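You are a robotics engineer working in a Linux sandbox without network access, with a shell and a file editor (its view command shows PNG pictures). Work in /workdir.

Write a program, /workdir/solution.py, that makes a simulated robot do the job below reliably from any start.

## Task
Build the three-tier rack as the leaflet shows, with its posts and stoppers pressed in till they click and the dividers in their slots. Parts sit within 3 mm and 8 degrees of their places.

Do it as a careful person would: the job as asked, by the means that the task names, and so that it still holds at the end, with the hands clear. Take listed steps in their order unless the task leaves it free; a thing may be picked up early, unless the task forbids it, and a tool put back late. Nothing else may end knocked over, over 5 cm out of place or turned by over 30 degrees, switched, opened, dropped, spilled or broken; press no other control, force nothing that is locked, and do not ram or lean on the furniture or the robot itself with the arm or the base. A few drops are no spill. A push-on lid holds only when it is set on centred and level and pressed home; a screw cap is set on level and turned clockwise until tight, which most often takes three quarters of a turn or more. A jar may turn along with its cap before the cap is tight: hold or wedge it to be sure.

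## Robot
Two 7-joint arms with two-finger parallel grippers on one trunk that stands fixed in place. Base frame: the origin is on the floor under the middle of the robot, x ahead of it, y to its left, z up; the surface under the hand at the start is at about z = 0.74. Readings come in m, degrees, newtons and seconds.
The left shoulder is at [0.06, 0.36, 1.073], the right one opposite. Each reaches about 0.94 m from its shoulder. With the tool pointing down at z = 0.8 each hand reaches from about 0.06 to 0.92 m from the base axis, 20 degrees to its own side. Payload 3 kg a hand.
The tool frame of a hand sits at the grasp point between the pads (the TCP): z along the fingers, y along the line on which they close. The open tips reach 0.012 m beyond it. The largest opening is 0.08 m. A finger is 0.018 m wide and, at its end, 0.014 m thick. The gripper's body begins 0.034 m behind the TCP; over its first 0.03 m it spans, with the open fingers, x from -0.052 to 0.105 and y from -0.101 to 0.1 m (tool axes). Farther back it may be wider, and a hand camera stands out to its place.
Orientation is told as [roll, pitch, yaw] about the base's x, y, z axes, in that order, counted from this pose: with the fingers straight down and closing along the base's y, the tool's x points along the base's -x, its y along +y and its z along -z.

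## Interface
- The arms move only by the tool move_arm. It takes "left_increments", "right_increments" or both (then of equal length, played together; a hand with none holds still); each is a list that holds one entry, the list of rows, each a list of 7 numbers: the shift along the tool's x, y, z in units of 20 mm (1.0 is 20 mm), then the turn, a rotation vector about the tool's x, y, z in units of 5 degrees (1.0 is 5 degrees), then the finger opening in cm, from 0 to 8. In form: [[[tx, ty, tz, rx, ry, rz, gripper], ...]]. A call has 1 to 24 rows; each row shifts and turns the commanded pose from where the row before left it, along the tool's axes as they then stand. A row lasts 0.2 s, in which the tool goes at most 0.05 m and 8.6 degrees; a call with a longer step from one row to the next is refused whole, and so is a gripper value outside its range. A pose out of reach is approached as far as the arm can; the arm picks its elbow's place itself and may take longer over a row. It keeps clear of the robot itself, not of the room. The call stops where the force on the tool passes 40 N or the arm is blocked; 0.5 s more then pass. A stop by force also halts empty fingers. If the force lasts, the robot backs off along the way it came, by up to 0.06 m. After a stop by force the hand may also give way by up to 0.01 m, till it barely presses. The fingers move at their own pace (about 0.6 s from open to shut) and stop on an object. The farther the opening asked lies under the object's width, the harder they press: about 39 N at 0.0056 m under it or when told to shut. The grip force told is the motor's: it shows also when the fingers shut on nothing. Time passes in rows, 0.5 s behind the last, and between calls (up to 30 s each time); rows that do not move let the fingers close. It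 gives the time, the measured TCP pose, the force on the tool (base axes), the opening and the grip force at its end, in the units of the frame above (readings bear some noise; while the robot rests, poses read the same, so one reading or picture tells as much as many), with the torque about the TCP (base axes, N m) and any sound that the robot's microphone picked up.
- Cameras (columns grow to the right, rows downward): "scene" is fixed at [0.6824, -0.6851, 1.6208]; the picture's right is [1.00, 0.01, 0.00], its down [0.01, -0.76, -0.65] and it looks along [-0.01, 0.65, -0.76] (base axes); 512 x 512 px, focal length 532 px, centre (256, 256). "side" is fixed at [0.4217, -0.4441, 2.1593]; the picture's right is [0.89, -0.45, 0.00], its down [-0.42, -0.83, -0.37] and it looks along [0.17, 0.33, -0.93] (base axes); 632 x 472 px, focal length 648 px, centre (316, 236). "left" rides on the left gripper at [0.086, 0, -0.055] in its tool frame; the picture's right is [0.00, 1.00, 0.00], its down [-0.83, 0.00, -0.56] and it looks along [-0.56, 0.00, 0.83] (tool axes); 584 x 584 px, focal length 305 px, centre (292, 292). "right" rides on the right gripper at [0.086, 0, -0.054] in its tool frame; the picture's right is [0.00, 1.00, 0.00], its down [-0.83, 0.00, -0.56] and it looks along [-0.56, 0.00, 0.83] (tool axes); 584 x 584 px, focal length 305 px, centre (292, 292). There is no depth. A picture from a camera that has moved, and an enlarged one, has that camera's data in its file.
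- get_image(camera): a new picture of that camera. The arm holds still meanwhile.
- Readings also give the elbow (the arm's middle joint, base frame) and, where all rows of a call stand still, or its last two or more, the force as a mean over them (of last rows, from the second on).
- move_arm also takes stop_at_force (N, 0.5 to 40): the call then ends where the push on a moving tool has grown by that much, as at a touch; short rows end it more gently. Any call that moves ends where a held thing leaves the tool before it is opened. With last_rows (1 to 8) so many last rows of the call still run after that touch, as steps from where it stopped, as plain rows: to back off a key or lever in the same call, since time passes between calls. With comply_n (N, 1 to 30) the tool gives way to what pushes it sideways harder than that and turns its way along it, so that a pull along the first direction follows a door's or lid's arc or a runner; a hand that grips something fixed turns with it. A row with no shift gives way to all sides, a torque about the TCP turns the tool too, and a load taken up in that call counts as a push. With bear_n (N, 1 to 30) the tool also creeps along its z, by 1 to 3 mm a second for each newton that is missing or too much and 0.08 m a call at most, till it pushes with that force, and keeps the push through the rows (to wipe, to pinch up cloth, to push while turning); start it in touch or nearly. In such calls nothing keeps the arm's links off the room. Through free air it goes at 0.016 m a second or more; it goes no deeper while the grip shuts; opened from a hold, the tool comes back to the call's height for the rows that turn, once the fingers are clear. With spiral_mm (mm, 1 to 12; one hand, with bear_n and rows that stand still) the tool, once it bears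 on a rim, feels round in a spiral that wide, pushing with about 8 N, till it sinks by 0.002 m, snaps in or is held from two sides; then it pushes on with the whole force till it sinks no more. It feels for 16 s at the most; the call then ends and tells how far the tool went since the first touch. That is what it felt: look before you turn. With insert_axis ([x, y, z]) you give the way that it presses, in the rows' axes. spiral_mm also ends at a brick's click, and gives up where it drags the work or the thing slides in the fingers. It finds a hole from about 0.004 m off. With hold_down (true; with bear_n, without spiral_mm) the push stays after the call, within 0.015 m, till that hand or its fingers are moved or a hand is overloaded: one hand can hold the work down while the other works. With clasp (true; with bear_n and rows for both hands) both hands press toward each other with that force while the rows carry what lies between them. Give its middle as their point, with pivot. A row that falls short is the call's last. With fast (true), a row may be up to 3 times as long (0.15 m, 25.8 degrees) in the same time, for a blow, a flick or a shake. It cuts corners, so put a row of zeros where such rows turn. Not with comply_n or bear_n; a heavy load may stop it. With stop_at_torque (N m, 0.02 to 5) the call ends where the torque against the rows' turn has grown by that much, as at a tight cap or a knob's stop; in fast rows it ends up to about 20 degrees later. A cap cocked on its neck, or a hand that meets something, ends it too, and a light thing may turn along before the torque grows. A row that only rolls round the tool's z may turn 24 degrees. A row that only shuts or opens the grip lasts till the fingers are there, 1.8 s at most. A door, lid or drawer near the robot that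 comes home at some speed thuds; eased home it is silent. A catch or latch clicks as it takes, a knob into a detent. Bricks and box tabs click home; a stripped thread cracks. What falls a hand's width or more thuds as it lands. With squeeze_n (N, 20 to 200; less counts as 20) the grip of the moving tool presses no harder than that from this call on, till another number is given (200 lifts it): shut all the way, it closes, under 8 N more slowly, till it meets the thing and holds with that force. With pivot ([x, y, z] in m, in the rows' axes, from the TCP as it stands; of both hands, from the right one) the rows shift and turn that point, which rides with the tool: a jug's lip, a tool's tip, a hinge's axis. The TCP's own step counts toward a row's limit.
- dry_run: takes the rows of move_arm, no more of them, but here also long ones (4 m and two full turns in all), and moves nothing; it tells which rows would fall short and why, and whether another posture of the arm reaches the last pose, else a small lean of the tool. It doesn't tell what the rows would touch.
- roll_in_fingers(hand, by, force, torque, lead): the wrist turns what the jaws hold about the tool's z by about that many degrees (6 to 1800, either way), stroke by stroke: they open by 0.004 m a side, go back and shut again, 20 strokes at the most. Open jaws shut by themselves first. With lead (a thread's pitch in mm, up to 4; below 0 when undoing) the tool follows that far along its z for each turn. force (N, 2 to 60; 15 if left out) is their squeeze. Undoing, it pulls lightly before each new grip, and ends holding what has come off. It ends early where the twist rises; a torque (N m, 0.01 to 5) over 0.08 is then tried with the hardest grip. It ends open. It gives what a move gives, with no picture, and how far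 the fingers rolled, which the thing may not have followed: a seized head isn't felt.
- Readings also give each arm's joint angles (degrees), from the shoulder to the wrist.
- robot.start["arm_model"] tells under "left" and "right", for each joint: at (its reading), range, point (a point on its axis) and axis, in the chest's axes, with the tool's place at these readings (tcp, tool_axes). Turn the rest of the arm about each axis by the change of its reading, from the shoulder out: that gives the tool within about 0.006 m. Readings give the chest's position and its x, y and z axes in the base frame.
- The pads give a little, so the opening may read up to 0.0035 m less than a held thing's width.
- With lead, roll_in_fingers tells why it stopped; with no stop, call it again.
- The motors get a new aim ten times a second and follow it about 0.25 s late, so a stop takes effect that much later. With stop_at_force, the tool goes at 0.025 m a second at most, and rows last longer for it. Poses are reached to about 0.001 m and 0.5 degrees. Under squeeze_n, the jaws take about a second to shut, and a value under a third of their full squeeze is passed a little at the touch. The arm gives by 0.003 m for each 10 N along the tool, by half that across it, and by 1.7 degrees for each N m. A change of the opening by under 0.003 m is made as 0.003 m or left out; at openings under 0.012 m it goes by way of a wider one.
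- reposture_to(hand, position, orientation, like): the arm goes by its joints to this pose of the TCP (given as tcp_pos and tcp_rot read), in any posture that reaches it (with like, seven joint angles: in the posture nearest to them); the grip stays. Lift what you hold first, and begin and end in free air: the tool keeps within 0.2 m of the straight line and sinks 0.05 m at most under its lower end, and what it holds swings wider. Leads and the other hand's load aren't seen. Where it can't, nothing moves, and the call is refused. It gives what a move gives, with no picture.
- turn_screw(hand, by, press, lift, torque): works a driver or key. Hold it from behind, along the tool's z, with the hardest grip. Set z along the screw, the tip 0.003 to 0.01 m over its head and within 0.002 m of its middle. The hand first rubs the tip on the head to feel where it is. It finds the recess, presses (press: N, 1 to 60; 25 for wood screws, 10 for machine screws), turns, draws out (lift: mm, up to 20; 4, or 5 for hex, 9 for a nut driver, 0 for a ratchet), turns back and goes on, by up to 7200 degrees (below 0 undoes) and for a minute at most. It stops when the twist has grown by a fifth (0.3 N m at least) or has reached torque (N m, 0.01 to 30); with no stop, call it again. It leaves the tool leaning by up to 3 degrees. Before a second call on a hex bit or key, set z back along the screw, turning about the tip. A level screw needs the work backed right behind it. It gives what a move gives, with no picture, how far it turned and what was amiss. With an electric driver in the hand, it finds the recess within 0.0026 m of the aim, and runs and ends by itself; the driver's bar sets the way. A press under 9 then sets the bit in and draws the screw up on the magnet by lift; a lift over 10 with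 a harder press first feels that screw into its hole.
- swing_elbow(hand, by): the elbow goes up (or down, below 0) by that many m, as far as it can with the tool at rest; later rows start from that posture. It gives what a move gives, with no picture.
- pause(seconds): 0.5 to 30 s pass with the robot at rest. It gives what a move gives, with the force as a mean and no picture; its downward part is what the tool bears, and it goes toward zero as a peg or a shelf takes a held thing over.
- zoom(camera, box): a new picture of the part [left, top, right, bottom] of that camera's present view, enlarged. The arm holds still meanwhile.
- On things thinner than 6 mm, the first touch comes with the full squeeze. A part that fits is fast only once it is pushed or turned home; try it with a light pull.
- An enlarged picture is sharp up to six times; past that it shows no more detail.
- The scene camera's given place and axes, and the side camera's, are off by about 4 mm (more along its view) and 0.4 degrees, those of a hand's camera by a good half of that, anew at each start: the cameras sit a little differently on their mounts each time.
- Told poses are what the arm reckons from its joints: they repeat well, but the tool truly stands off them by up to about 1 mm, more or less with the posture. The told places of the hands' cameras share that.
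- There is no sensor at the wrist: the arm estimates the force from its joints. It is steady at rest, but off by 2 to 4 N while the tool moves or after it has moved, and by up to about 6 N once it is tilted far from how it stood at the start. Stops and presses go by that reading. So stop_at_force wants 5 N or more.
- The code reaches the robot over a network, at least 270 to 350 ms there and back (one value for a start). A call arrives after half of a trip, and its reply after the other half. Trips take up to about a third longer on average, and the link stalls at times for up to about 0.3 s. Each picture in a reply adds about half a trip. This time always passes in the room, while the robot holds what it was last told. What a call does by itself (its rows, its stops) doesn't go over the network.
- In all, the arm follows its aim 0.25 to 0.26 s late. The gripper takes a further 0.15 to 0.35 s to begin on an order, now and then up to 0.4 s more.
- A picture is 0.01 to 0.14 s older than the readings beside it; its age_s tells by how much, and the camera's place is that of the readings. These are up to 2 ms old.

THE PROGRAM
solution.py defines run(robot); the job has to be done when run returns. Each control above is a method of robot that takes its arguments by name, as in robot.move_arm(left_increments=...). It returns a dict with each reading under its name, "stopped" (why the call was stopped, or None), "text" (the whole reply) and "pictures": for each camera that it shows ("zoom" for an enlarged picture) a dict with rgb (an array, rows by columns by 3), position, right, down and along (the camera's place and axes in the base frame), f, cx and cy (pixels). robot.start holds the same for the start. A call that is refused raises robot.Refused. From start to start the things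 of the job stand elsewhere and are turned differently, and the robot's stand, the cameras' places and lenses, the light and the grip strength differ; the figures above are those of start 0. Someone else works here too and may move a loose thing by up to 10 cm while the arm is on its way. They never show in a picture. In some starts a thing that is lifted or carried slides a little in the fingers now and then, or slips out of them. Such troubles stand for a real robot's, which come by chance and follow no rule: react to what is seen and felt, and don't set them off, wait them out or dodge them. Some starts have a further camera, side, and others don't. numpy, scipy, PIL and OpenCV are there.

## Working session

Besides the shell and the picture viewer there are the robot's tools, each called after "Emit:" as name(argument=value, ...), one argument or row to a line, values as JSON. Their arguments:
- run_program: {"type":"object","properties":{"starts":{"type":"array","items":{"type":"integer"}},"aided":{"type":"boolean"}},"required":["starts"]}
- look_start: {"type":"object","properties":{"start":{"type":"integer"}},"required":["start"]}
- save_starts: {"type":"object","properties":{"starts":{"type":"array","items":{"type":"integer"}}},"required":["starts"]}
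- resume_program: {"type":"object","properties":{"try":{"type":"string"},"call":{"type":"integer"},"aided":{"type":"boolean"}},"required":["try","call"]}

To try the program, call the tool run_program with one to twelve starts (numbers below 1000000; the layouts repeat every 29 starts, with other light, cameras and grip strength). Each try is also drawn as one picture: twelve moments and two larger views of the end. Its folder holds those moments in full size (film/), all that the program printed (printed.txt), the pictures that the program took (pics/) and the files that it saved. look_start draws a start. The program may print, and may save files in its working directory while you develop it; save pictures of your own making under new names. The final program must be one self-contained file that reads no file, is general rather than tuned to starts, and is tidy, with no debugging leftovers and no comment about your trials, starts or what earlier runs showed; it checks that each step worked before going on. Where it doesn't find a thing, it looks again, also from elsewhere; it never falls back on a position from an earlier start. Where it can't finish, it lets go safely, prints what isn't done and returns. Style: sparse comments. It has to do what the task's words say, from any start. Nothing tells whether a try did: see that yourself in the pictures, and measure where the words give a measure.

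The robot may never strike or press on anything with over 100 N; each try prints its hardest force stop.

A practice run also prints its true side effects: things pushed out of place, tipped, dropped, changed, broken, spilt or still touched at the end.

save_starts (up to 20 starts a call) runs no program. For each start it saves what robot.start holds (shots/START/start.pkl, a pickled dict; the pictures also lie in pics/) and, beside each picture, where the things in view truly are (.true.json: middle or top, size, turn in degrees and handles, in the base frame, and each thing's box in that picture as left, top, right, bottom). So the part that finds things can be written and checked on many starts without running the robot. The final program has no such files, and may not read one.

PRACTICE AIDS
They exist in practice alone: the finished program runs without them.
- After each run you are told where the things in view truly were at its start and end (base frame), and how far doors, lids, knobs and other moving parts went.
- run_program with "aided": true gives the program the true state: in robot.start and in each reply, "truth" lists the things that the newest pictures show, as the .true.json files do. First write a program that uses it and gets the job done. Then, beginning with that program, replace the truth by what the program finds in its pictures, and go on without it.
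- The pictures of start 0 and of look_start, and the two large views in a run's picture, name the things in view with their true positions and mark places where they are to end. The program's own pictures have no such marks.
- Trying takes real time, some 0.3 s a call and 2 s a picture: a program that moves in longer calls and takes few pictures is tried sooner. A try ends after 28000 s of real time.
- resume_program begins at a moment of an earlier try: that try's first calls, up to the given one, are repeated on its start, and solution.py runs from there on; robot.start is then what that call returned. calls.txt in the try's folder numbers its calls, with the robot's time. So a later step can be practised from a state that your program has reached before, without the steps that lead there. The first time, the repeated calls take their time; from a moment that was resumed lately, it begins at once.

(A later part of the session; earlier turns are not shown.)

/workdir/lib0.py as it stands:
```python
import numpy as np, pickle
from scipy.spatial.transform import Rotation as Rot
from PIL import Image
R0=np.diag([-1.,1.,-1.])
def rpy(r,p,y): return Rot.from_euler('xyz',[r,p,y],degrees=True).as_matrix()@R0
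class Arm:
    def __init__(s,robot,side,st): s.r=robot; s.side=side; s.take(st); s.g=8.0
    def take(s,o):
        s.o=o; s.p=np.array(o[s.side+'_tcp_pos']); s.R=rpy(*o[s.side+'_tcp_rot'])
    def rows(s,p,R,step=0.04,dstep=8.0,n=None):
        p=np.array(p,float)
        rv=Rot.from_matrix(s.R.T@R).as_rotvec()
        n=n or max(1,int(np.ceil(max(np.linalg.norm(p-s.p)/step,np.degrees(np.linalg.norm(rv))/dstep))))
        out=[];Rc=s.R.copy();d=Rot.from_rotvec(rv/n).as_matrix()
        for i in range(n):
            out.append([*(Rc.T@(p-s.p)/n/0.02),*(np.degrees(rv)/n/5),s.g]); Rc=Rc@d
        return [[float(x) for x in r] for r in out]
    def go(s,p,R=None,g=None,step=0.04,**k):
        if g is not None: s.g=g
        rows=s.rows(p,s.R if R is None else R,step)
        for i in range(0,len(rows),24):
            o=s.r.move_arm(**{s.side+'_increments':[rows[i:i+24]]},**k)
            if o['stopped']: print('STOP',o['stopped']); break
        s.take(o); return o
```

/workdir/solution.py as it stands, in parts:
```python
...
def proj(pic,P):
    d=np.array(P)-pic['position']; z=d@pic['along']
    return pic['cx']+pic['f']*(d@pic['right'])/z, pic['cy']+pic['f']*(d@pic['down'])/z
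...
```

View /workdir/pics/a.png

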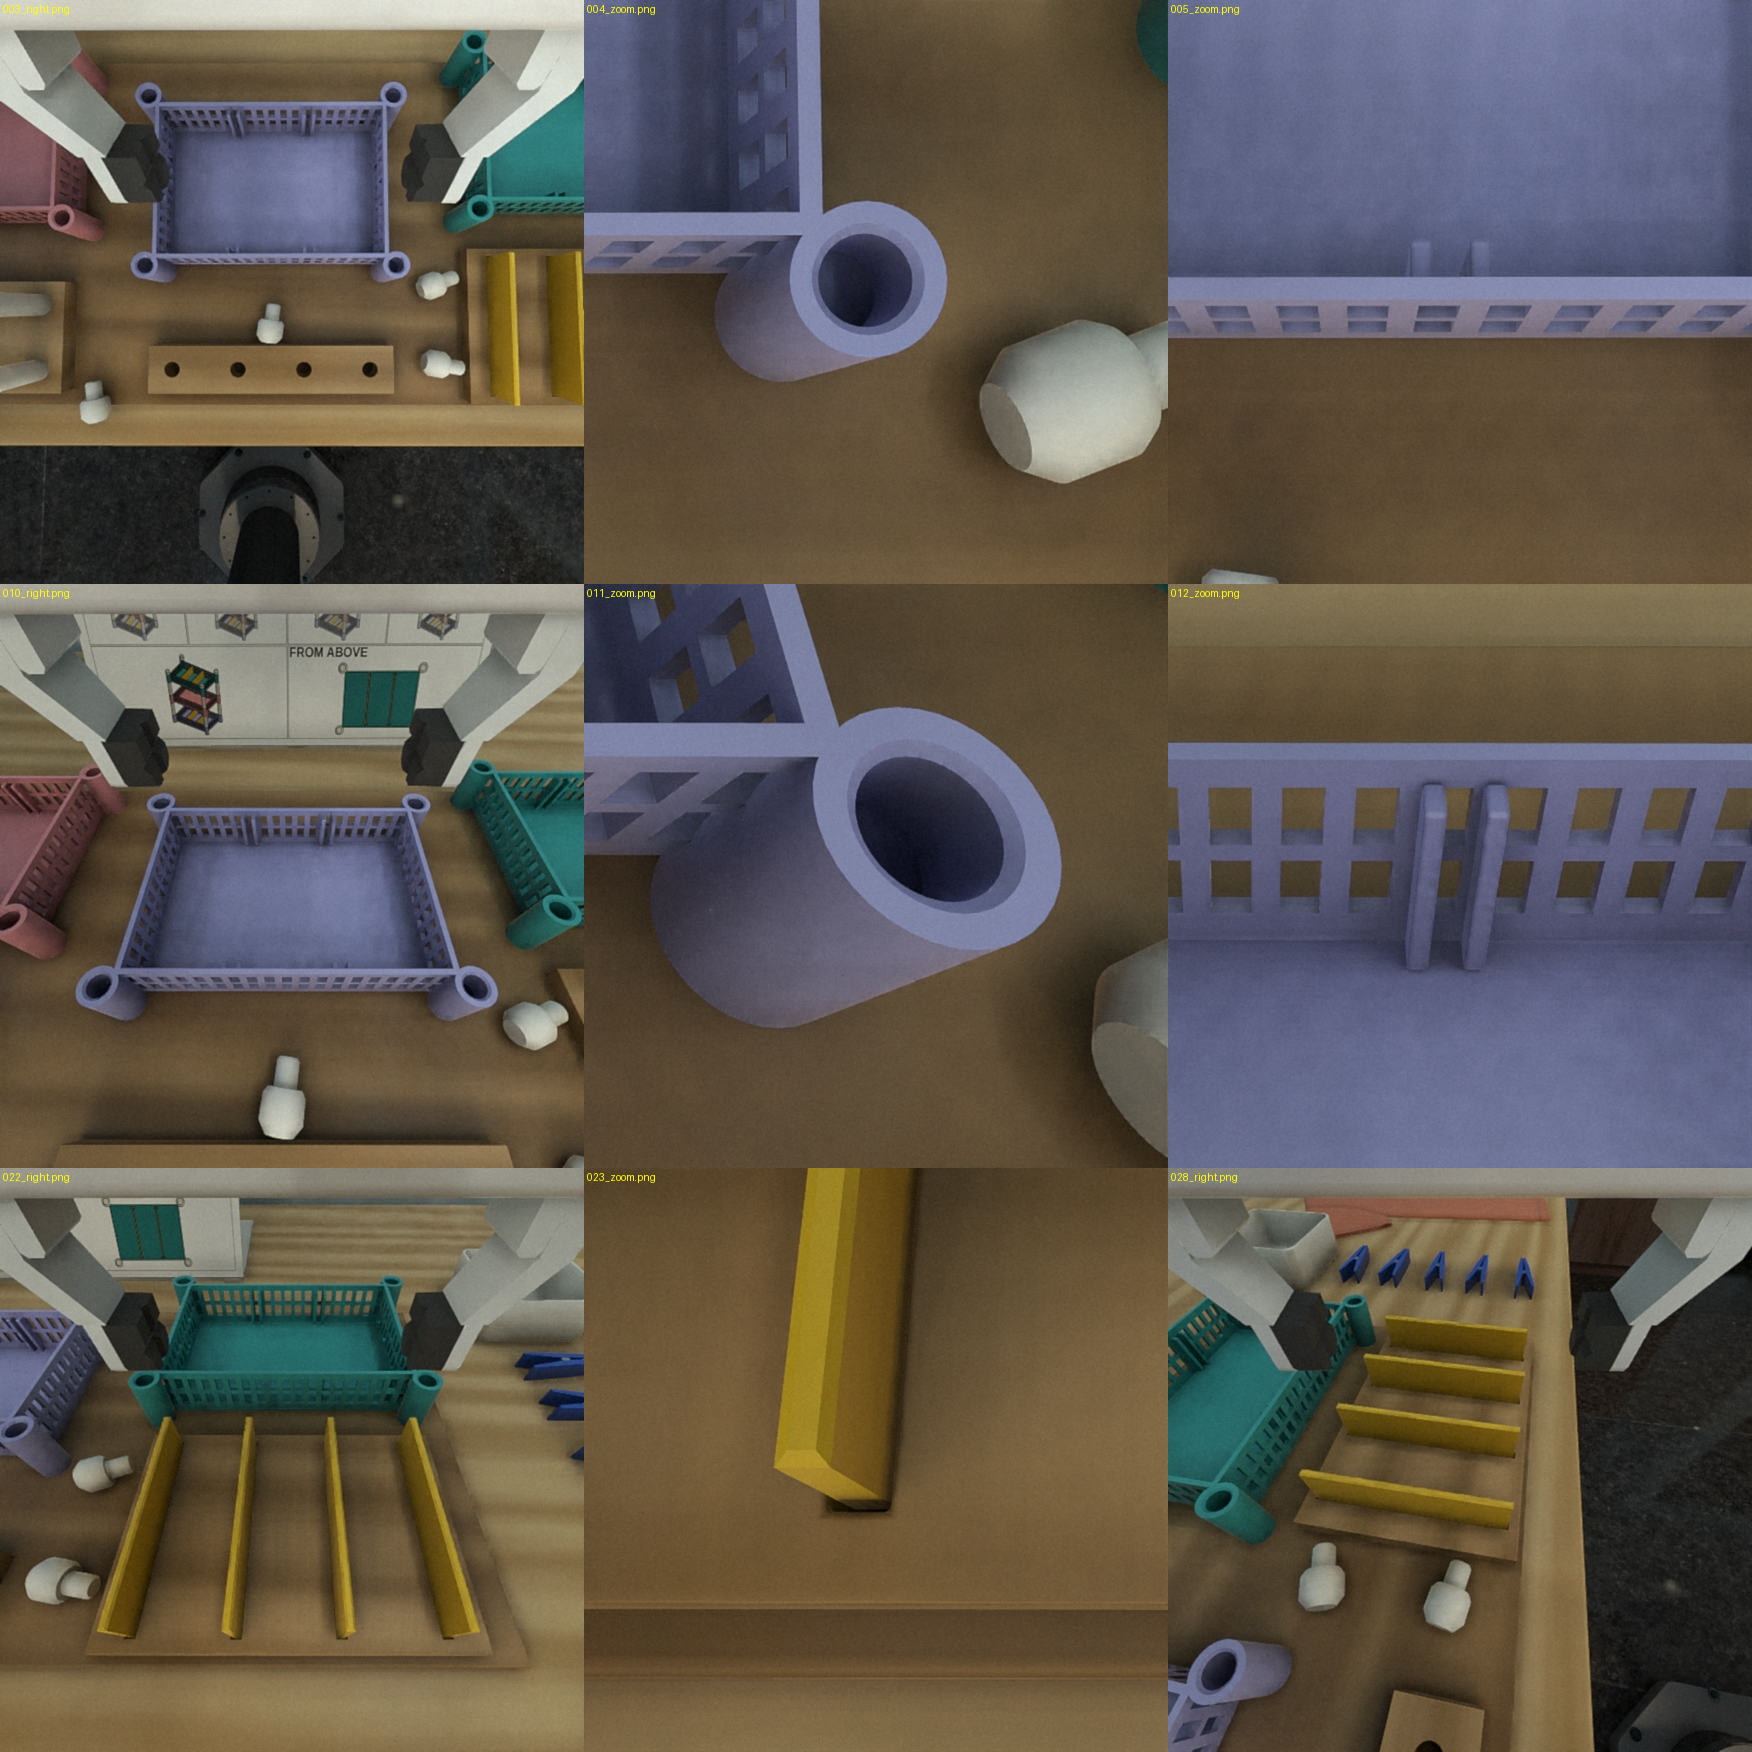

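View /workdir/pics/b.png

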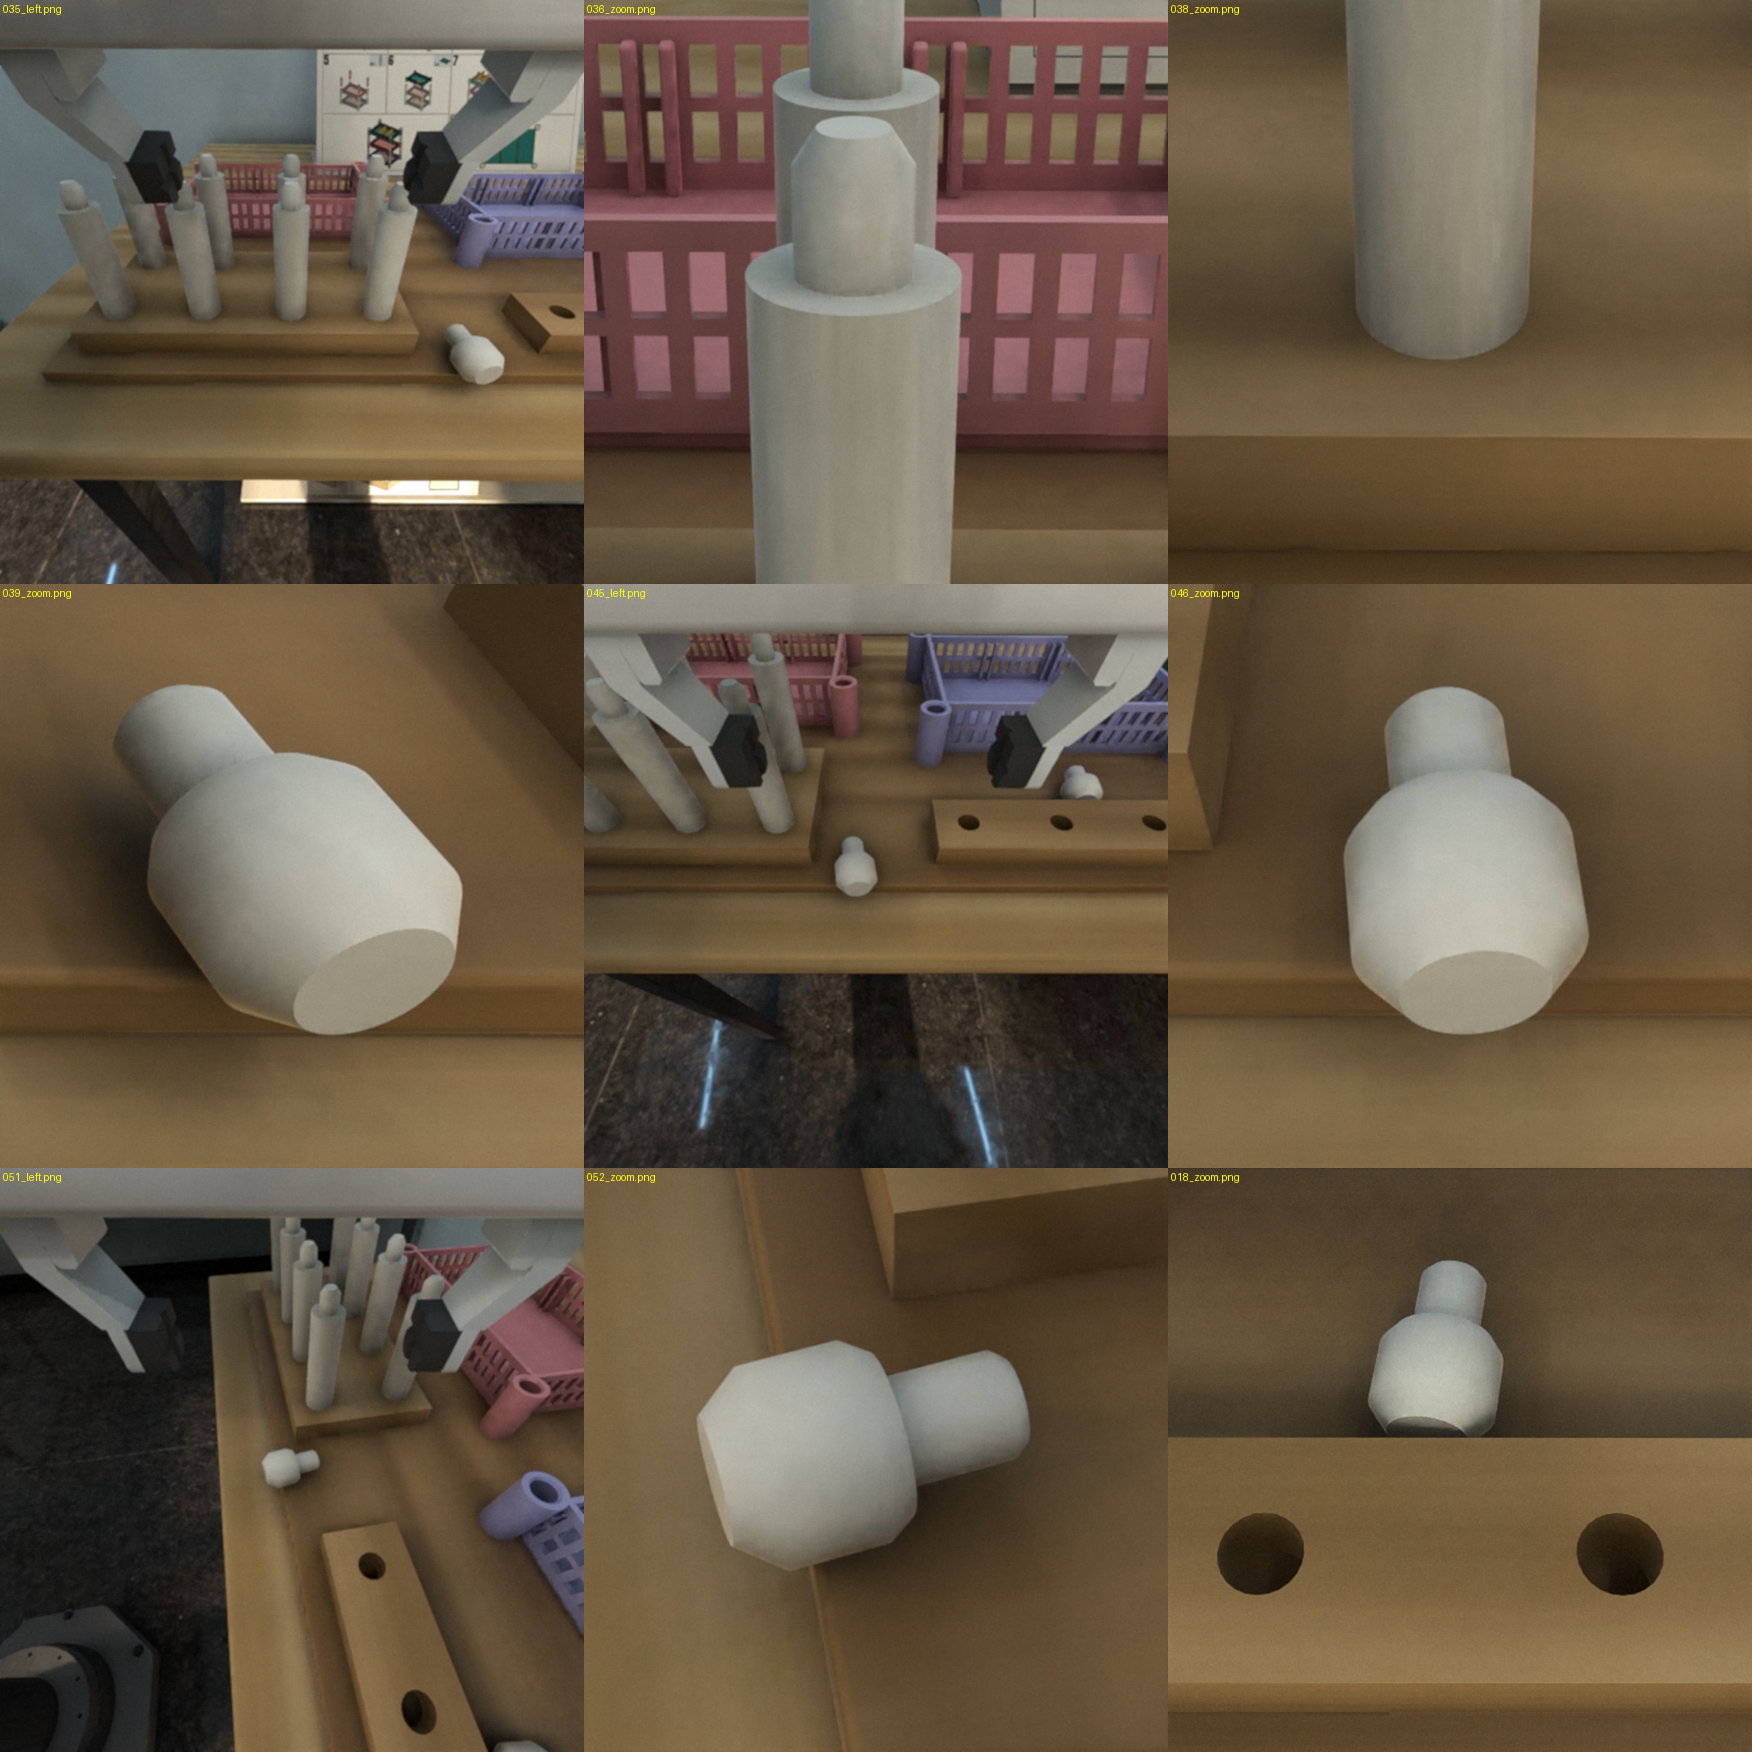

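```bash
cd /workdir; cat > vis.py <<'E'
import json,numpy as np,cv2
from PIL import Image
def load(path):
    p={k:(np.array(v) if isinstance(v,list) else v) for k,v in json.load(open(path.replace('.png','.json'))).items()}
    p['rgb']=np.array(Image.open(path).convert('RGB')); return p
def proj(p,P):
    d=np.asarray(P,float)-p['position']; z=d@p['along']
    return np.stack([p['cx']+p['f']*(d@p['right'])/z, p['cy']+p['f']*(d@p['down'])/z],-1)
def ray(p,u,v):
    return p['along']+p['right']*(u-p['cx'])/p['f']+p['down']*(v-p['cy'])/p['f']
def onz(p,u,v,z):
    r=ray(p,u,v); return p['position']+r*(z-p['position'][2])/r[2]
def rect(p,o,a,b,na,nb,res,grid=0.005):
    # plane o + i*res*a + j*res*b
    i,j=np.meshgrid(np.arange(na)-na//2,np.arange(nb)-nb//2)
    P=np.array(o)+res*(i[...,None]*np.array(a)+j[...,None]*np.array(b))
    uv=(proj(p,P)-0.5).astype(np.float32)
    im=cv2.remap(p['rgb'],uv[...,0],uv[...,1],cv2.INTER_CUBIC)
    if grid:
        ov=im.copy()
        n=int(max(na,nb)*res/grid/2)+1
        for k in range(-n,n+1):
            x=int(round(na//2+k*grid/res));y=int(round(nb//2+k*grid/res))
            cv2.line(ov,(x,0),(x,nb),(255,255,0) if k else (255,0,0),1);cv2.line(ov,(0,y),(na,y),(255,255,0) if k else (255,0,0),1)
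        im=cv2.addWeighted(im,0.65,ov,0.35,0)
        for k in range(-n,n+1):
            x=int(round(na//2+k*grid/res));y=int(round(nb//2+k*grid/res))
            cv2.putText(im,f'{k*grid*1000:.0f}',(x+2,10),0,0.35,(255,255,255));cv2.putText(im,f'{k*grid*1000:.0f}',(2,y-2),0,0.35,(255,255,255))
    return im
def save(name,ims,cols=None):
    cols=cols or len(ims)
    h=max(i.shape[0] for i in ims);w=max(i.shape[1] for i in ims)
    W=np.zeros((h*((len(ims)+cols-1)//cols),w*cols,3),np.uint8)
    for k,i in enumerate(ims):
        if i.ndim==2: i=np.dstack([i]*3)
        W[(k//cols)*h:(k//cols)*h+i.shape[0],(k%cols)*w:(k%cols)*w+i.shape[1]]=i
    Image.fromarray(W).save(name)
E
cat > t1.py <<'E'
from vis import *
P='runs/004_start23/pics/'
a=rect(load(P+'004_zoom.png'),[0.676,-0.149,0.789],[0,-1,0],[-1,0,0],600,600,0.00006)
b=rect(load(P+'012_zoom.png'),[0.805,-0.08,0.769],[0,-1,0],[0,0,-1],600,600,0.0001)
c=rect(load(P+'036_zoom.png'),[0.59,0.201,0.83],[0,-1,0],[0,0,-1],600,600,0.00007)
d=rect(load(P+'052_zoom.png'),[0.562,0.103,0.76],[np.cos(.14),np.sin(.14),0],[np.sin(.14),-np.cos(.14),0],600,600,0.00008)
e=rect(load(P+'003_right.png'),[0.745,-0.05,0.789],[0,-1,0],[-1,0,0],600,600,0.0004,0.02)
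f=rect(load(P+'003_right.png'),[0.62,-0.05,0.764],[0,-1,0],[-1,0,0],600,600,0.0007,0.02)
save('pics/a.png',[a,b,c,d,e,f],3)
E
python3 t1.py
cat > probe3.py <<'E'
def look(A,C,T,up):
    # put A's camera at C looking at T
    al=np.array(T,float)-C; al/=np.linalg.norm(al)
    dn=np.array(up,float); dn-=al*(dn@al); dn/=np.linalg.norm(dn)
    rt=np.cross(dn,al)
    Rc=np.array([[0,1,0],[-.8277,0,-.5612],[-.5612,0,.8277]]).T
    R=np.stack([rt,dn,al],1)@Rc.T
    return A.go(np.array(C)-R@[0.086,0,-0.055],R)
def run(robot):
    st=robot.start
    L=Arm(robot,'left',st);R=Arm(robot,'right',st)
    R.go([0.5,-0.3,1.1],rpy(0,0,0))
    L.go([0.5,0.15,1.05],rpy(0,0,0))
    look(R,[0.5,-0.33,1.10],[0.5,0.15,1.10],[0,0,1])
    def shot():
        robot.pause(seconds=0.5)
        robot.get_image(camera='right'); o=robot.zoom(camera='right',box=[192,170,392,370])
        o=robot.pause(seconds=0.5); print(o['left_tcp_pos'],o['left_tcp_rot'],o['right_tcp_pos'],o['right_tcp_rot'],o['right_joint angles'])
    shot()
    L.go([0.5,0.15,1.05],rpy(0,0,-90),g=3.0); shot()
    L.go([0.5,0.15,1.05],rpy(0,0,-90),g=0); L.go([0.5,0.15,1.05],rpy(0,0,-90),g=0); shot()
    L.go([0.5,0.15,1.15],rpy(-80,0,0),g=8); shot()
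E
cat lib0.py probe3.py > solution.py
```

```text
(no output)
```

View /workdir/pics/a.png

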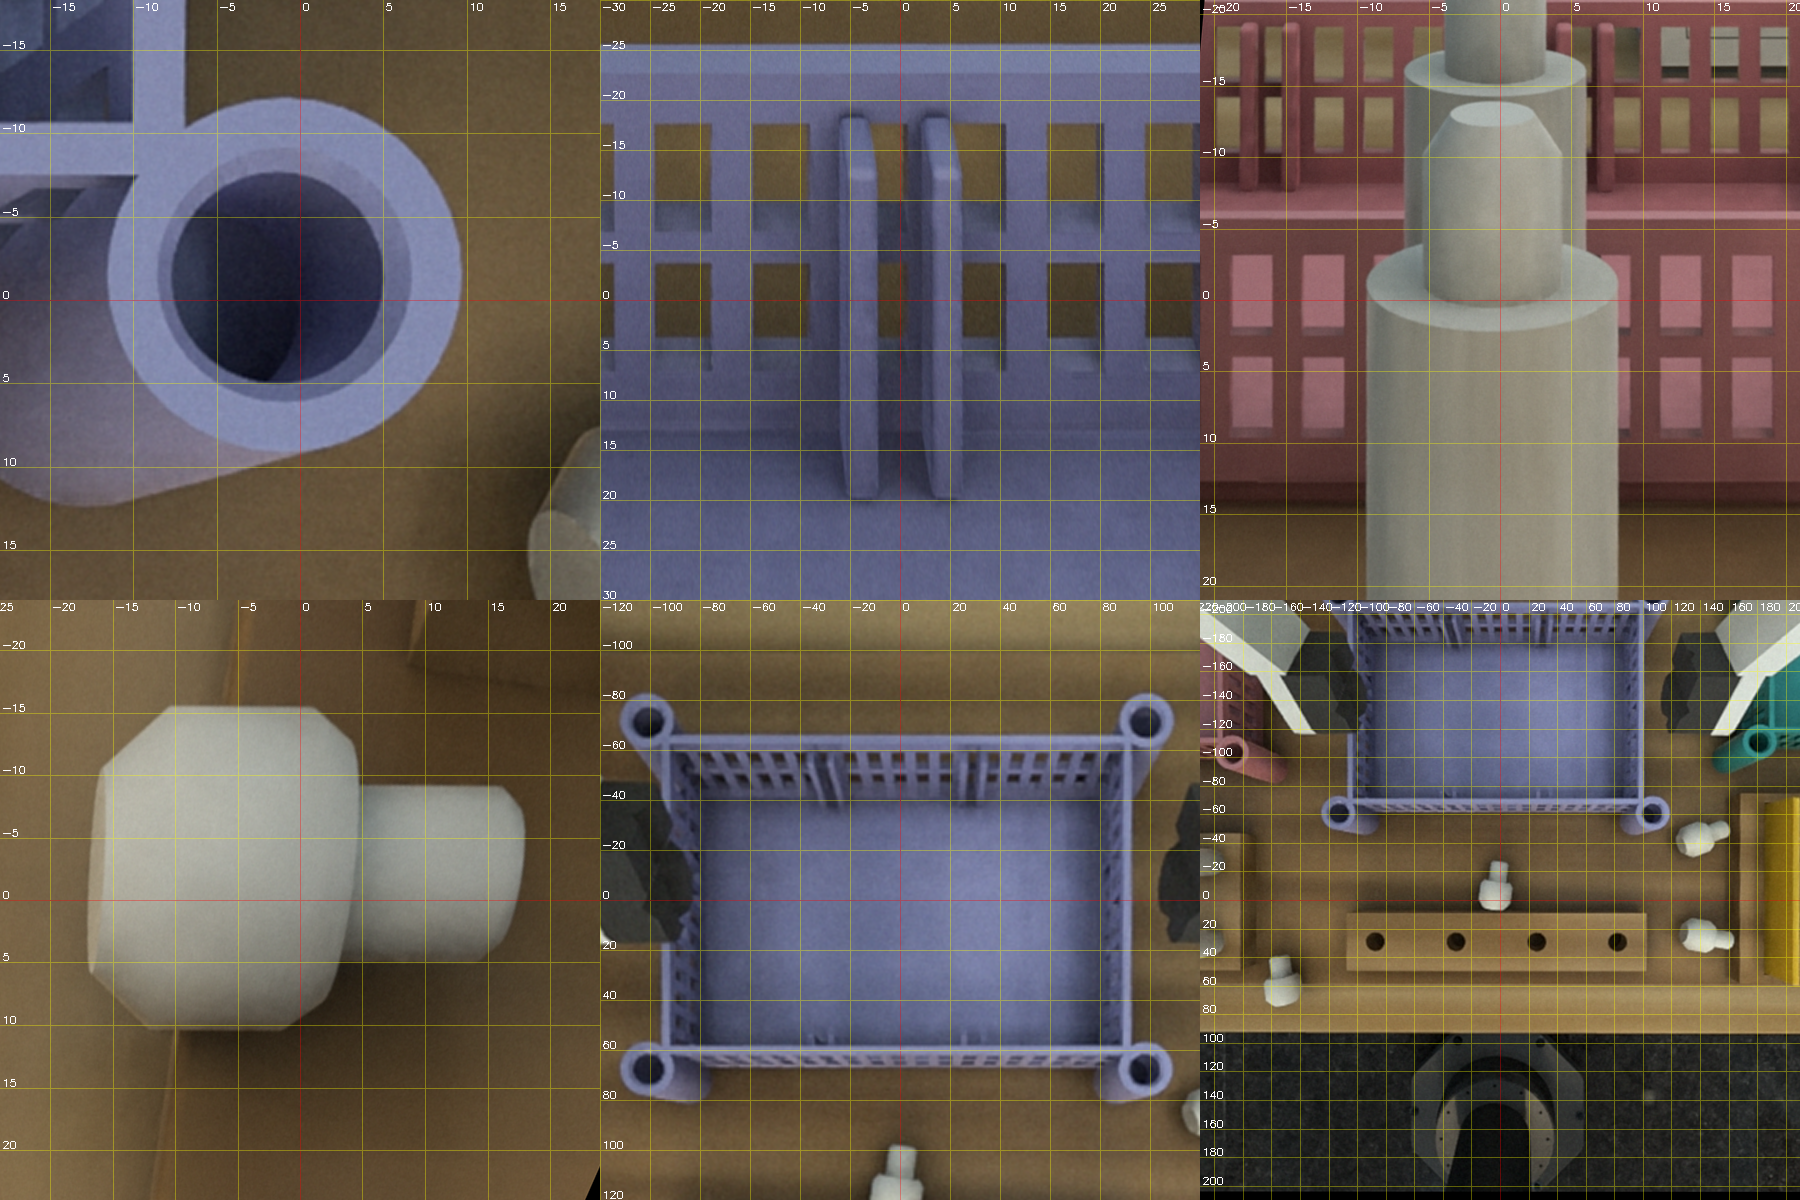

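Emit:
run_program(
  starts=[23],
)

```text
start 23: the program ran to its end; ended at 31 s after 23 calls; force stops 0; side effects: none; picture: runs/005_start23/film.png
truly, at the start (base frame, m): lavender rack tray middle [0.745, -0.05, 0.769], turned -90.0 degrees; pink rack tray middle [0.783, 0.215, 0.769], turned -90.0 degrees; teal rack tray middle [0.79, -0.315, 0.769], turned -90.0 degrees; yellow divider middle [0.627, -0.24, 0.769], turned -90.0 degrees; yellow divider middle [0.627, -0.292, 0.769], turned -90.0 degrees; yellow divider middle [0.627, -0.344, 0.769], turned -90.0 degrees; yellow divider middle [0.627, -0.396, 0.769], turned -90.0 degrees; white rack post middle [0.59, 0.305, 0.796], turned 180.0 degrees; white rack post middle [0.59, 0.253, 0.796], turned 180.0 degrees; white rack post middle [0.59, 0.201, 0.796], turned 180.0 degrees; white rack post middle [0.59, 0.149, 0.796], turned 180.0 degrees; white rack post middle [0.645, 0.305, 0.796], turned 180.0 degrees; white rack post middle [0.645, 0.253, 0.796], turned 180.0 degrees; white rack post middle [0.645, 0.201, 0.796], turned 180.0 degrees; white rack post middle [0.645, 0.149, 0.796], turned 180.0 degrees; white corner stopper middle [0.562, 0.103, 0.76], turned 8.0 degrees
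truly, at the end (base frame, m): lavender rack tray middle [0.745, -0.05, 0.769], turned -90.0 degrees; pink rack tray middle [0.783, 0.215, 0.769], turned -90.0 degrees; teal rack tray middle [0.79, -0.315, 0.769], turned -90.0 degrees; yellow divider middle [0.627, -0.24, 0.769], turned -90.0 degrees; yellow divider middle [0.627, -0.292, 0.769], turned -90.0 degrees; yellow divider middle [0.627, -0.344, 0.769], turned -90.0 degrees; yellow divider middle [0.627, -0.396, 0.769], turned -90.0 degrees; white rack post middle [0.59, 0.305, 0.796], turned 180.0 degrees; white rack post middle [0.59, 0.253, 0.796], turned 180.0 degrees; white rack post middle [0.59, 0.201, 0.796], turned 180.0 degrees; white rack post middle [0.59, 0.149, 0.796], turned 180.0 degrees; white rack post middle [0.645, 0.305, 0.796], turned 180.0 degrees; white rack post middle [0.645, 0.253, 0.796], turned 180.0 degrees; white rack post middle [0.645, 0.201, 0.796], turned 180.0 degrees; white rack post middle [0.645, 0.149, 0.796], turned 180.0 degrees; white corner stopper middle [0.562, 0.103, 0.76], turned 8.0 degrees
[0.4998, 0.1502, 1.05] [0.0, 0.0, 0.0] [0.5002, -0.2366, 1.1405] [0.1, -55.7, 89.9] [43.3, -24.5, -41.7, 137.5, 44.6, 65.0, -107.3]
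[0.5008, 0.1511, 1.0497] [-0.1, -0.3, -89.9] [0.4999, -0.2365, 1.1406] [0.1, -55.7, 89.9] [43.3, -24.6, -41.7, 137.5, 44.6, 65.0, -107.2]
[0.4999, 0.1505, 1.0496] [0.1, 0.3, -89.9] [0.4999, -0.2365, 1.1406] [0.1, -55.7, 89.9] [43.3, -24.6, -41.7, 137.5, 44.6, 65.0, -107.2]
[0.4999, 0.1506, 1.1502] [-80.5, -0.2, -0.3] [0.4999, -0.2366, 1.1406] [0.1, -55.7, 89.9] [43.3, -24.6, -41.7, 137.5, 44.6, 65.0, -107.2]
```

```bash
cd /workdir; ls runs/005_start23/pics | grep png | tr '\n' ' '; cat > t1.py <<'E'
from vis import *
import glob
F=sorted(glob.glob('runs/005_start23/pics/*zoom.png'))
ims=[]
for f in F[:3]:
    ims.append(rect(load(f),[0.5,0.15,1.05+0.06],[1,0,0],[0,0,-1],800,700,0.0003,0.02))
ims.append(rect(load(F[3]),[0.5,0.15+0.04,1.15],[1,0,0],[0,0,-1],800,700,0.0003,0.02))
save('pics/a.png',ims,2)
E
python3 t1.py
```

```text
000_left.png 000_right.png 000_scene.png 000_side.png 006_right.png 007_zoom.png 012_right.png 013_zoom.png 019_right.png 020_zoom.png 025_right.png 026_zoom.png 
```

View /workdir/pics/a.png

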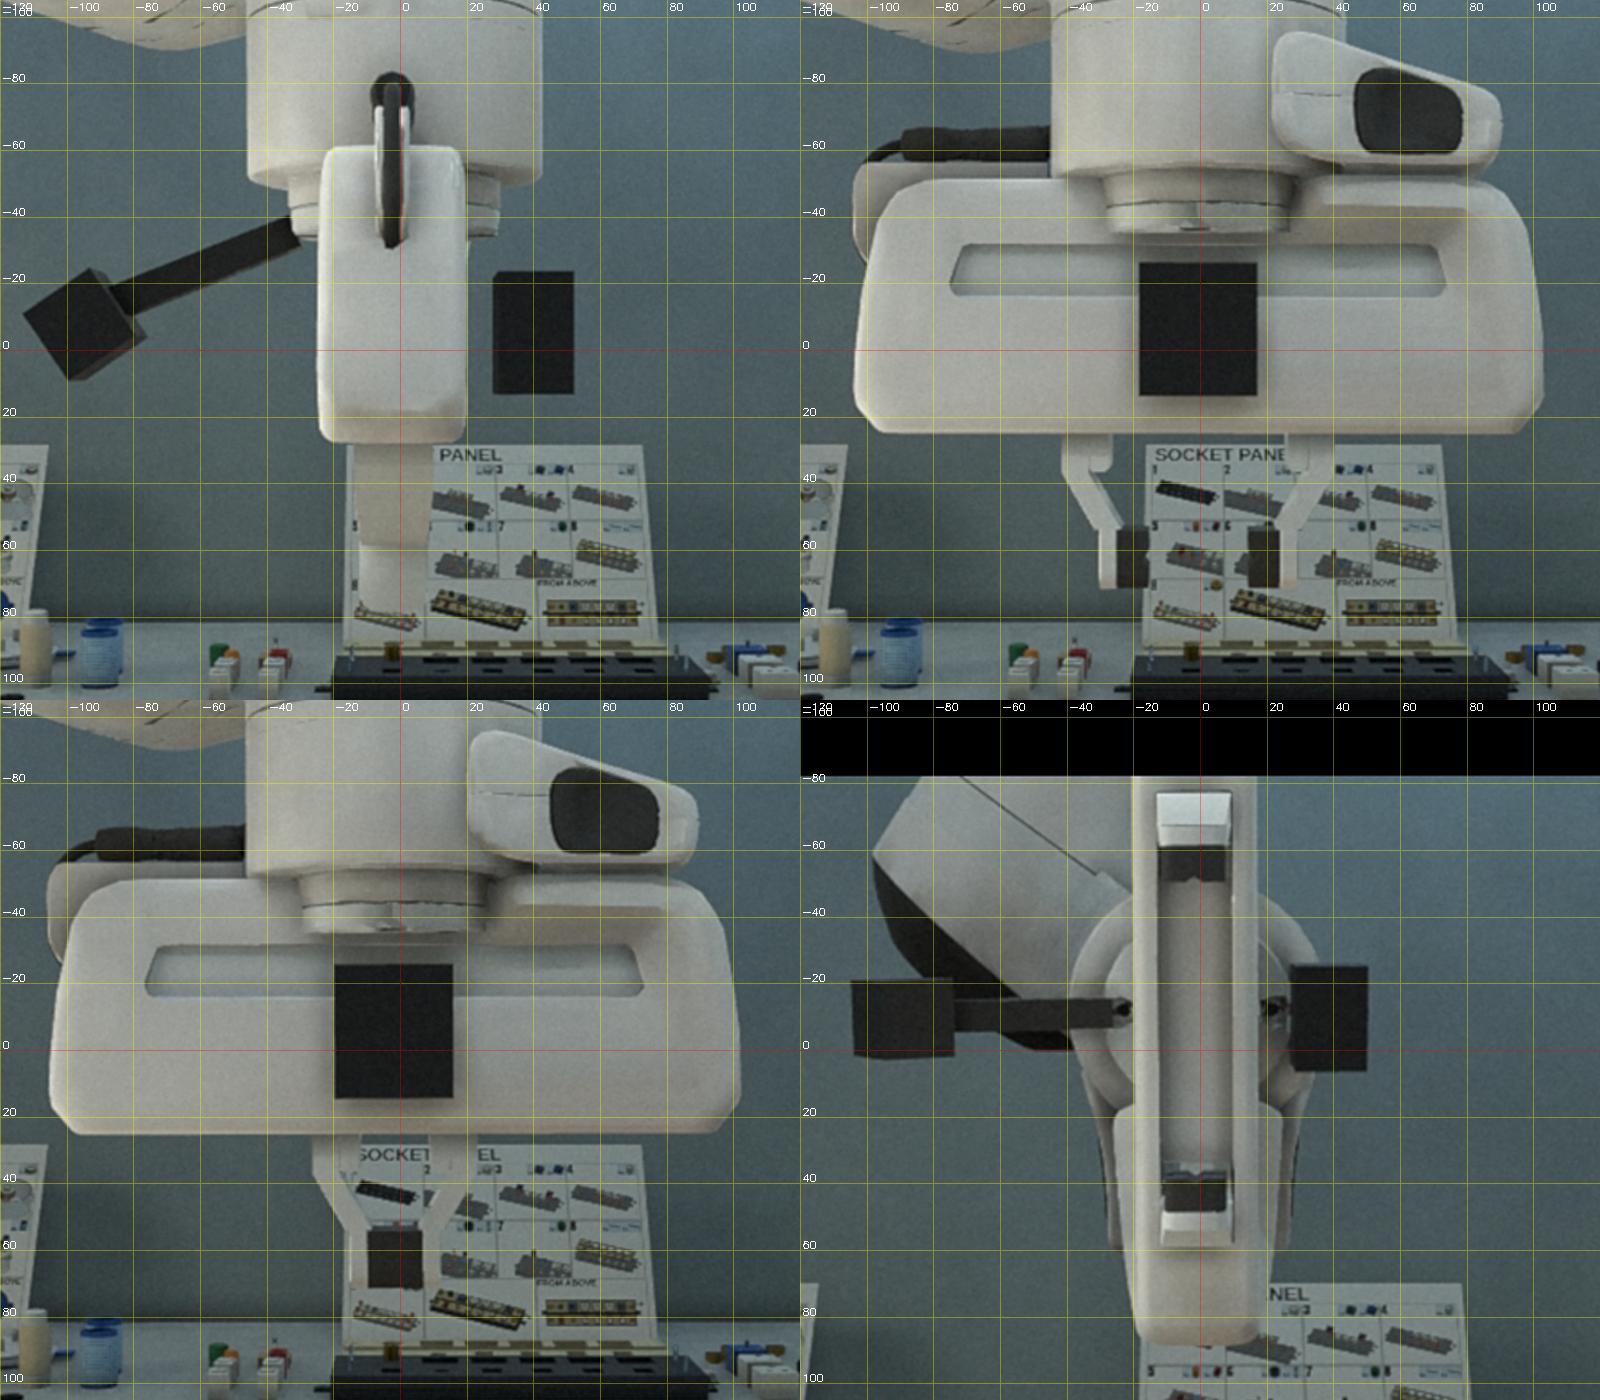

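```bash
cd /workdir; cat > probe4.py <<'E'
def show(tag,A,o):
    s=A.side
    extra=[l for l in o['text'].split('\n') if not l.startswith(('left','right','t:','chest'))]
    print(tag,'t',o['t'],o[s+'_tcp_pos'],o[s+'_tcp_rot'],'F',o[s+'_force'],'T',o[s+'_wrist_torque'],'w',o[s+'_grip_width'],o[s+'_grasp_force'],o['stopped'],extra)
def run(robot):
    st=robot.start
    L=Arm(robot,'left',st);R=Arm(robot,'right',st)
    def raw(A,rows,**k):
        o=robot.move_arm(**{A.side+'_increments':[rows]},**k); A.take(o); return o
    def pic(A,z=None):
        robot.get_image(camera=A.side)
        if z: robot.zoom(camera=A.side,box=z)
    show('a',R,R.go([0.627,-0.24,0.85],rpy(0,0,0),g=2.0))
    show('p',R,robot.pause(seconds=1))
    for i in range(2): show('z',R,raw(R,[[0,0,0,0,0,0,2]]))
    for i in range(4): show('+y.2',R,raw(R,[[0,0.01,0,0,0,0,2]]))
    for i in range(4): show('-y.2',R,raw(R,[[0,-0.01,0,0,0,0,2]]))
    for i in range(3): show('rz.2',R,raw(R,[[0,0,0,0,0,0.04,2]]))
    for i in range(2): show('fix',R,R.go([0.627,-0.24,0.85],rpy(0,0,0)))
    show('down',R,R.go([0.627,-0.24,0.781],rpy(0,0,0),step=0.02))
    show('close',R,R.go(R.p,g=0))
    show('up',R,R.go([0.627,-0.24,0.85],step=0.02))
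    pic(R,[192,192,392,584])
    show('over',R,R.go([0.745,-0.08,0.85],rpy(0,0,0)))
    show('over',R,R.go([0.745,-0.08,0.825],rpy(0,0,0)))
    show('over',R,R.go([0.745,-0.08,0.825],rpy(0,0,0)))
    pic(R,[192,192,392,584])
    o=R.go([0.745,-0.08,0.775],rpy(0,0,0),step=0.005,stop_at_force=8); show('ins',R,o)
    show('p',R,robot.pause(seconds=0.5))
    pic(R)
    show('open',R,R.go(R.p,g=2))
    show('up',R,R.go([0.745,-0.08,0.9]))
    o=robot.get_image(camera='right'); print([t for t in o['truth'] if 'divider' in t['name'] or 'lav' in t['name']])
    R.go([0.55,-0.35,0.95])
    L.go([0.59,0.149,0.9],rpy(0,0,0),g=3.2)
    L.go([0.59,0.149,0.9],rpy(0,0,0),g=3.2)
    show('down',L,L.go([0.59,0.149,0.82],rpy(0,0,0),step=0.02))
    show('close',L,L.go(L.p,g=0))
    show('up',L,L.go([0.59,0.149,0.93],step=0.02))
    pic(L,[232,350,352,470]); robot.zoom(camera='left',box=[232,230,352,350])
    L.go([0.676,0.049,0.93],rpy(0,0,0))
    show('over',L,L.go([0.676,0.049,0.865],rpy(0,0,0)))
    show('over',L,L.go([0.676,0.049,0.865],rpy(0,0,0)))
    pic(L,[232,230,352,350])
    for i in range(16):
        show('dn',L,raw(L,[[0,0,0.1,0,0,0,0]]+[[0,0,0,0,0,0,0]]*2))
        if L.o['left_force'][2]>30: break
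    pic(L,[232,230,352,350])
    show('open',L,L.go(L.p,g=3.2))
    show('up',L,L.go([0.676,0.049,0.93]))
    o=robot.get_image(camera='left'); print([t for t in o['truth'] if 'post' in t['name'] or 'lav' in t['name']][:9])
E
cat lib0.py probe4.py > solution.py
```

```text
(no output)
```

Emit:
run_program(
  starts=[23],
  aided=true,
)

```text
start 23: the program ran to its end; ended at 84 s after 68 calls; force stops 0; side effects: none; picture: runs/006_start23/film.png
truly, at the start (base frame, m): lavender rack tray middle [0.745, -0.05, 0.769], turned -90.0 degrees; pink rack tray middle [0.783, 0.215, 0.769], turned -90.0 degrees; teal rack tray middle [0.79, -0.315, 0.769], turned -90.0 degrees; yellow divider middle [0.627, -0.24, 0.769], turned -90.0 degrees; yellow divider middle [0.627, -0.292, 0.769], turned -90.0 degrees; yellow divider middle [0.627, -0.344, 0.769], turned -90.0 degrees; yellow divider middle [0.627, -0.396, 0.769], turned -90.0 degrees; white rack post middle [0.59, 0.305, 0.796], turned 180.0 degrees; white rack post middle [0.59, 0.253, 0.796], turned 180.0 degrees; white rack post middle [0.59, 0.201, 0.796], turned 180.0 degrees; white rack post middle [0.59, 0.149, 0.796], turned 180.0 degrees; white rack post middle [0.645, 0.305, 0.796], turned 180.0 degrees; white rack post middle [0.645, 0.253, 0.796], turned 180.0 degrees; white rack post middle [0.645, 0.201, 0.796], turned 180.0 degrees; white rack post middle [0.645, 0.149, 0.796], turned 180.0 degrees; white corner stopper middle [0.562, 0.103, 0.76], turned 8.0 degrees
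truly, at the end (base frame, m): lavender rack tray middle [0.746, -0.05, 0.769], turned -90.0 degrees; pink rack tray middle [0.783, 0.215, 0.769], turned -90.0 degrees; teal rack tray middle [0.79, -0.315, 0.769], turned -90.0 degrees; yellow divider middle [0.747, -0.081, 0.773], turned -90.0 degrees; yellow divider middle [0.627, -0.292, 0.769], turned -90.0 degrees; yellow divider middle [0.627, -0.344, 0.769], turned -90.0 degrees; yellow divider middle [0.627, -0.396, 0.769], turned -90.0 degrees; white rack post middle [0.59, 0.305, 0.796], turned 180.0 degrees; white rack post middle [0.59, 0.253, 0.796], turned 180.0 degrees; white rack post middle [0.59, 0.201, 0.796], turned 180.0 degrees; white rack post middle [0.677, 0.048, 0.821], turned 180.0 degrees; white rack post middle [0.645, 0.305, 0.796], turned 180.0 degrees; white rack post middle [0.645, 0.253, 0.796], turned 180.0 degrees; white rack post middle [0.645, 0.201, 0.796], turned 180.0 degrees; white rack post middle [0.645, 0.149, 0.796], turned 180.0 degrees; white corner stopper middle [0.562, 0.1, 0.76], turned -93.0 degrees
e []
dn t 69.1 [0.6753, 0.049, 0.8464] [0.1, 0.3, -0.2] F [1.5, 1.2, 1.9] T [0.09, -0.02, 0.12] w 0.0181 29.8 None []
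dn t 70.5 [0.6754, 0.049, 0.8455] [0.1, 0.3, -0.2] F [1.4, 0.7, 3.9] T [0.05, -0.07, 0.32] w 0.0181 29.7 None []
dn t 72.0 [0.6757, 0.0488, 0.8454] [0.1, 0.3, -0.2] F [0.8, 1.0, 7.8] T [0.07, -0.04, 0.32] w 0.0181 30.4 None []
dn t 73.4 [0.6763, 0.0487, 0.8453] [0.2, 0.4, -0.2] F [-1.3, 2.0, 11.4] T [0.13, 0.03, 0.26] w 0.0181 30.0 None []
dn t 74.8 [0.6767, 0.0486, 0.8452] [0.2, 0.4, -0.2] F [-2.7, 2.5, 14.8] T [0.17, 0.1, 0.25] w 0.0181 30.0 None []
dn t 76.3 [0.6766, 0.0486, 0.8451] [0.1, 0.1, -0.2] F [-1.0, 1.7, 15.9] T [0.23, 0.07, 0.2] w 0.0181 30.3 None []
dn t 77.7 [0.676, 0.0488, 0.8441] [0.0, -0.1, -0.2] F [-2.9, 3.5, 17.9] T [0.01, -0.25, 0.22] w 0.0181 30.8 None ['heard: snap']
dn t 79.2 [0.6768, 0.0482, 0.844] [-0.1, -0.2, -0.2] F [-3.0, 4.8, 21.8] T [-0.25, -0.19, 0.1] w 0.0181 29.7 None []
open t 82.4 [0.6765, 0.0484, 0.8439] [-0.1, -0.2, -0.2] F [1.2, 0.8, -1.1] T [0.04, -0.02, -0.06] w 0.0319 0.0 None []
up t 83.8 [0.6757, 0.0489, 0.9185] [0.1, 0.4, -0.2] F [1.3, 2.4, 0.8] T [-0.06, -0.02, -0.04] w 0.0319 0.0 None []
[{'name': 'lavender rack tray', 'centre': [0.746, -0.05, 0.769], 'size': [0.219, 0.159, 0.04], 'yaw': -90.0, 'tilt': 0, 'foot_top_z': [0.749, 0.789]}, {'name': 'white rack post', 'centre': [0.59, 0.305, 0.796], 'size': [0.018, 0.018, 0.091], 'yaw': 180.0, 'tilt': 0, 'foot_top_z': [0.751, 0.842]}, {'name': 'white rack post', 'centre': [0.59, 0.253, 0.796], 'size': [0.018, 0.018, 0.091], 'yaw': 180.0, 'tilt': 0, 'foot_top_z': [0.751, 0.842]}, {'name': 'white rack post', 'centre': [0.59, 0.201, 0.796], 'size': [0.018, 0.018, 0.091], 'yaw': 180.0, 'tilt': 0, 'foot_top_z': [0.751, 0.842]}, {'name': 'white rack post', 'centre': [0.677, 0.048, 0.821], 'size': [0.018, 0.018, 0.091], 'yaw': 180.0, 'tilt': 0, 'foot_top_z': [0.775, 0.866]}, {'name': 'white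 rack post', 'centre': [0.645, 0.305, 0.796], 'size': [0.018, 0.018, 0.091], 'yaw': 180.0, 'tilt': 0, 'foot_top_z': [0.751, 0.842]}, {'name': 'white rack post', 'centre': [0.645, 0.253, 0.796], 'size': [0.018, 0.018, 0.091], 'yaw': 180.0, 'tilt': 0, 'foot_top_z': [0.751, 0.842]}, {'name': 'white rack post', 'centre': [0.645, 0.201, 0.796], 'size': [0.018, 0.018, 0.091], 'yaw': 180.0, 'tilt': 0, 'foot_top_z': [0.751, 0.842]}, {'name': 'white rack post', 'centre': [0.645, 0.149, 0.796], 'size': [0.018, 0.018, 0.091], 'yaw': 180.0, 'tilt': 0, 'foot_top_z': [0.751, 0.842]}]
```

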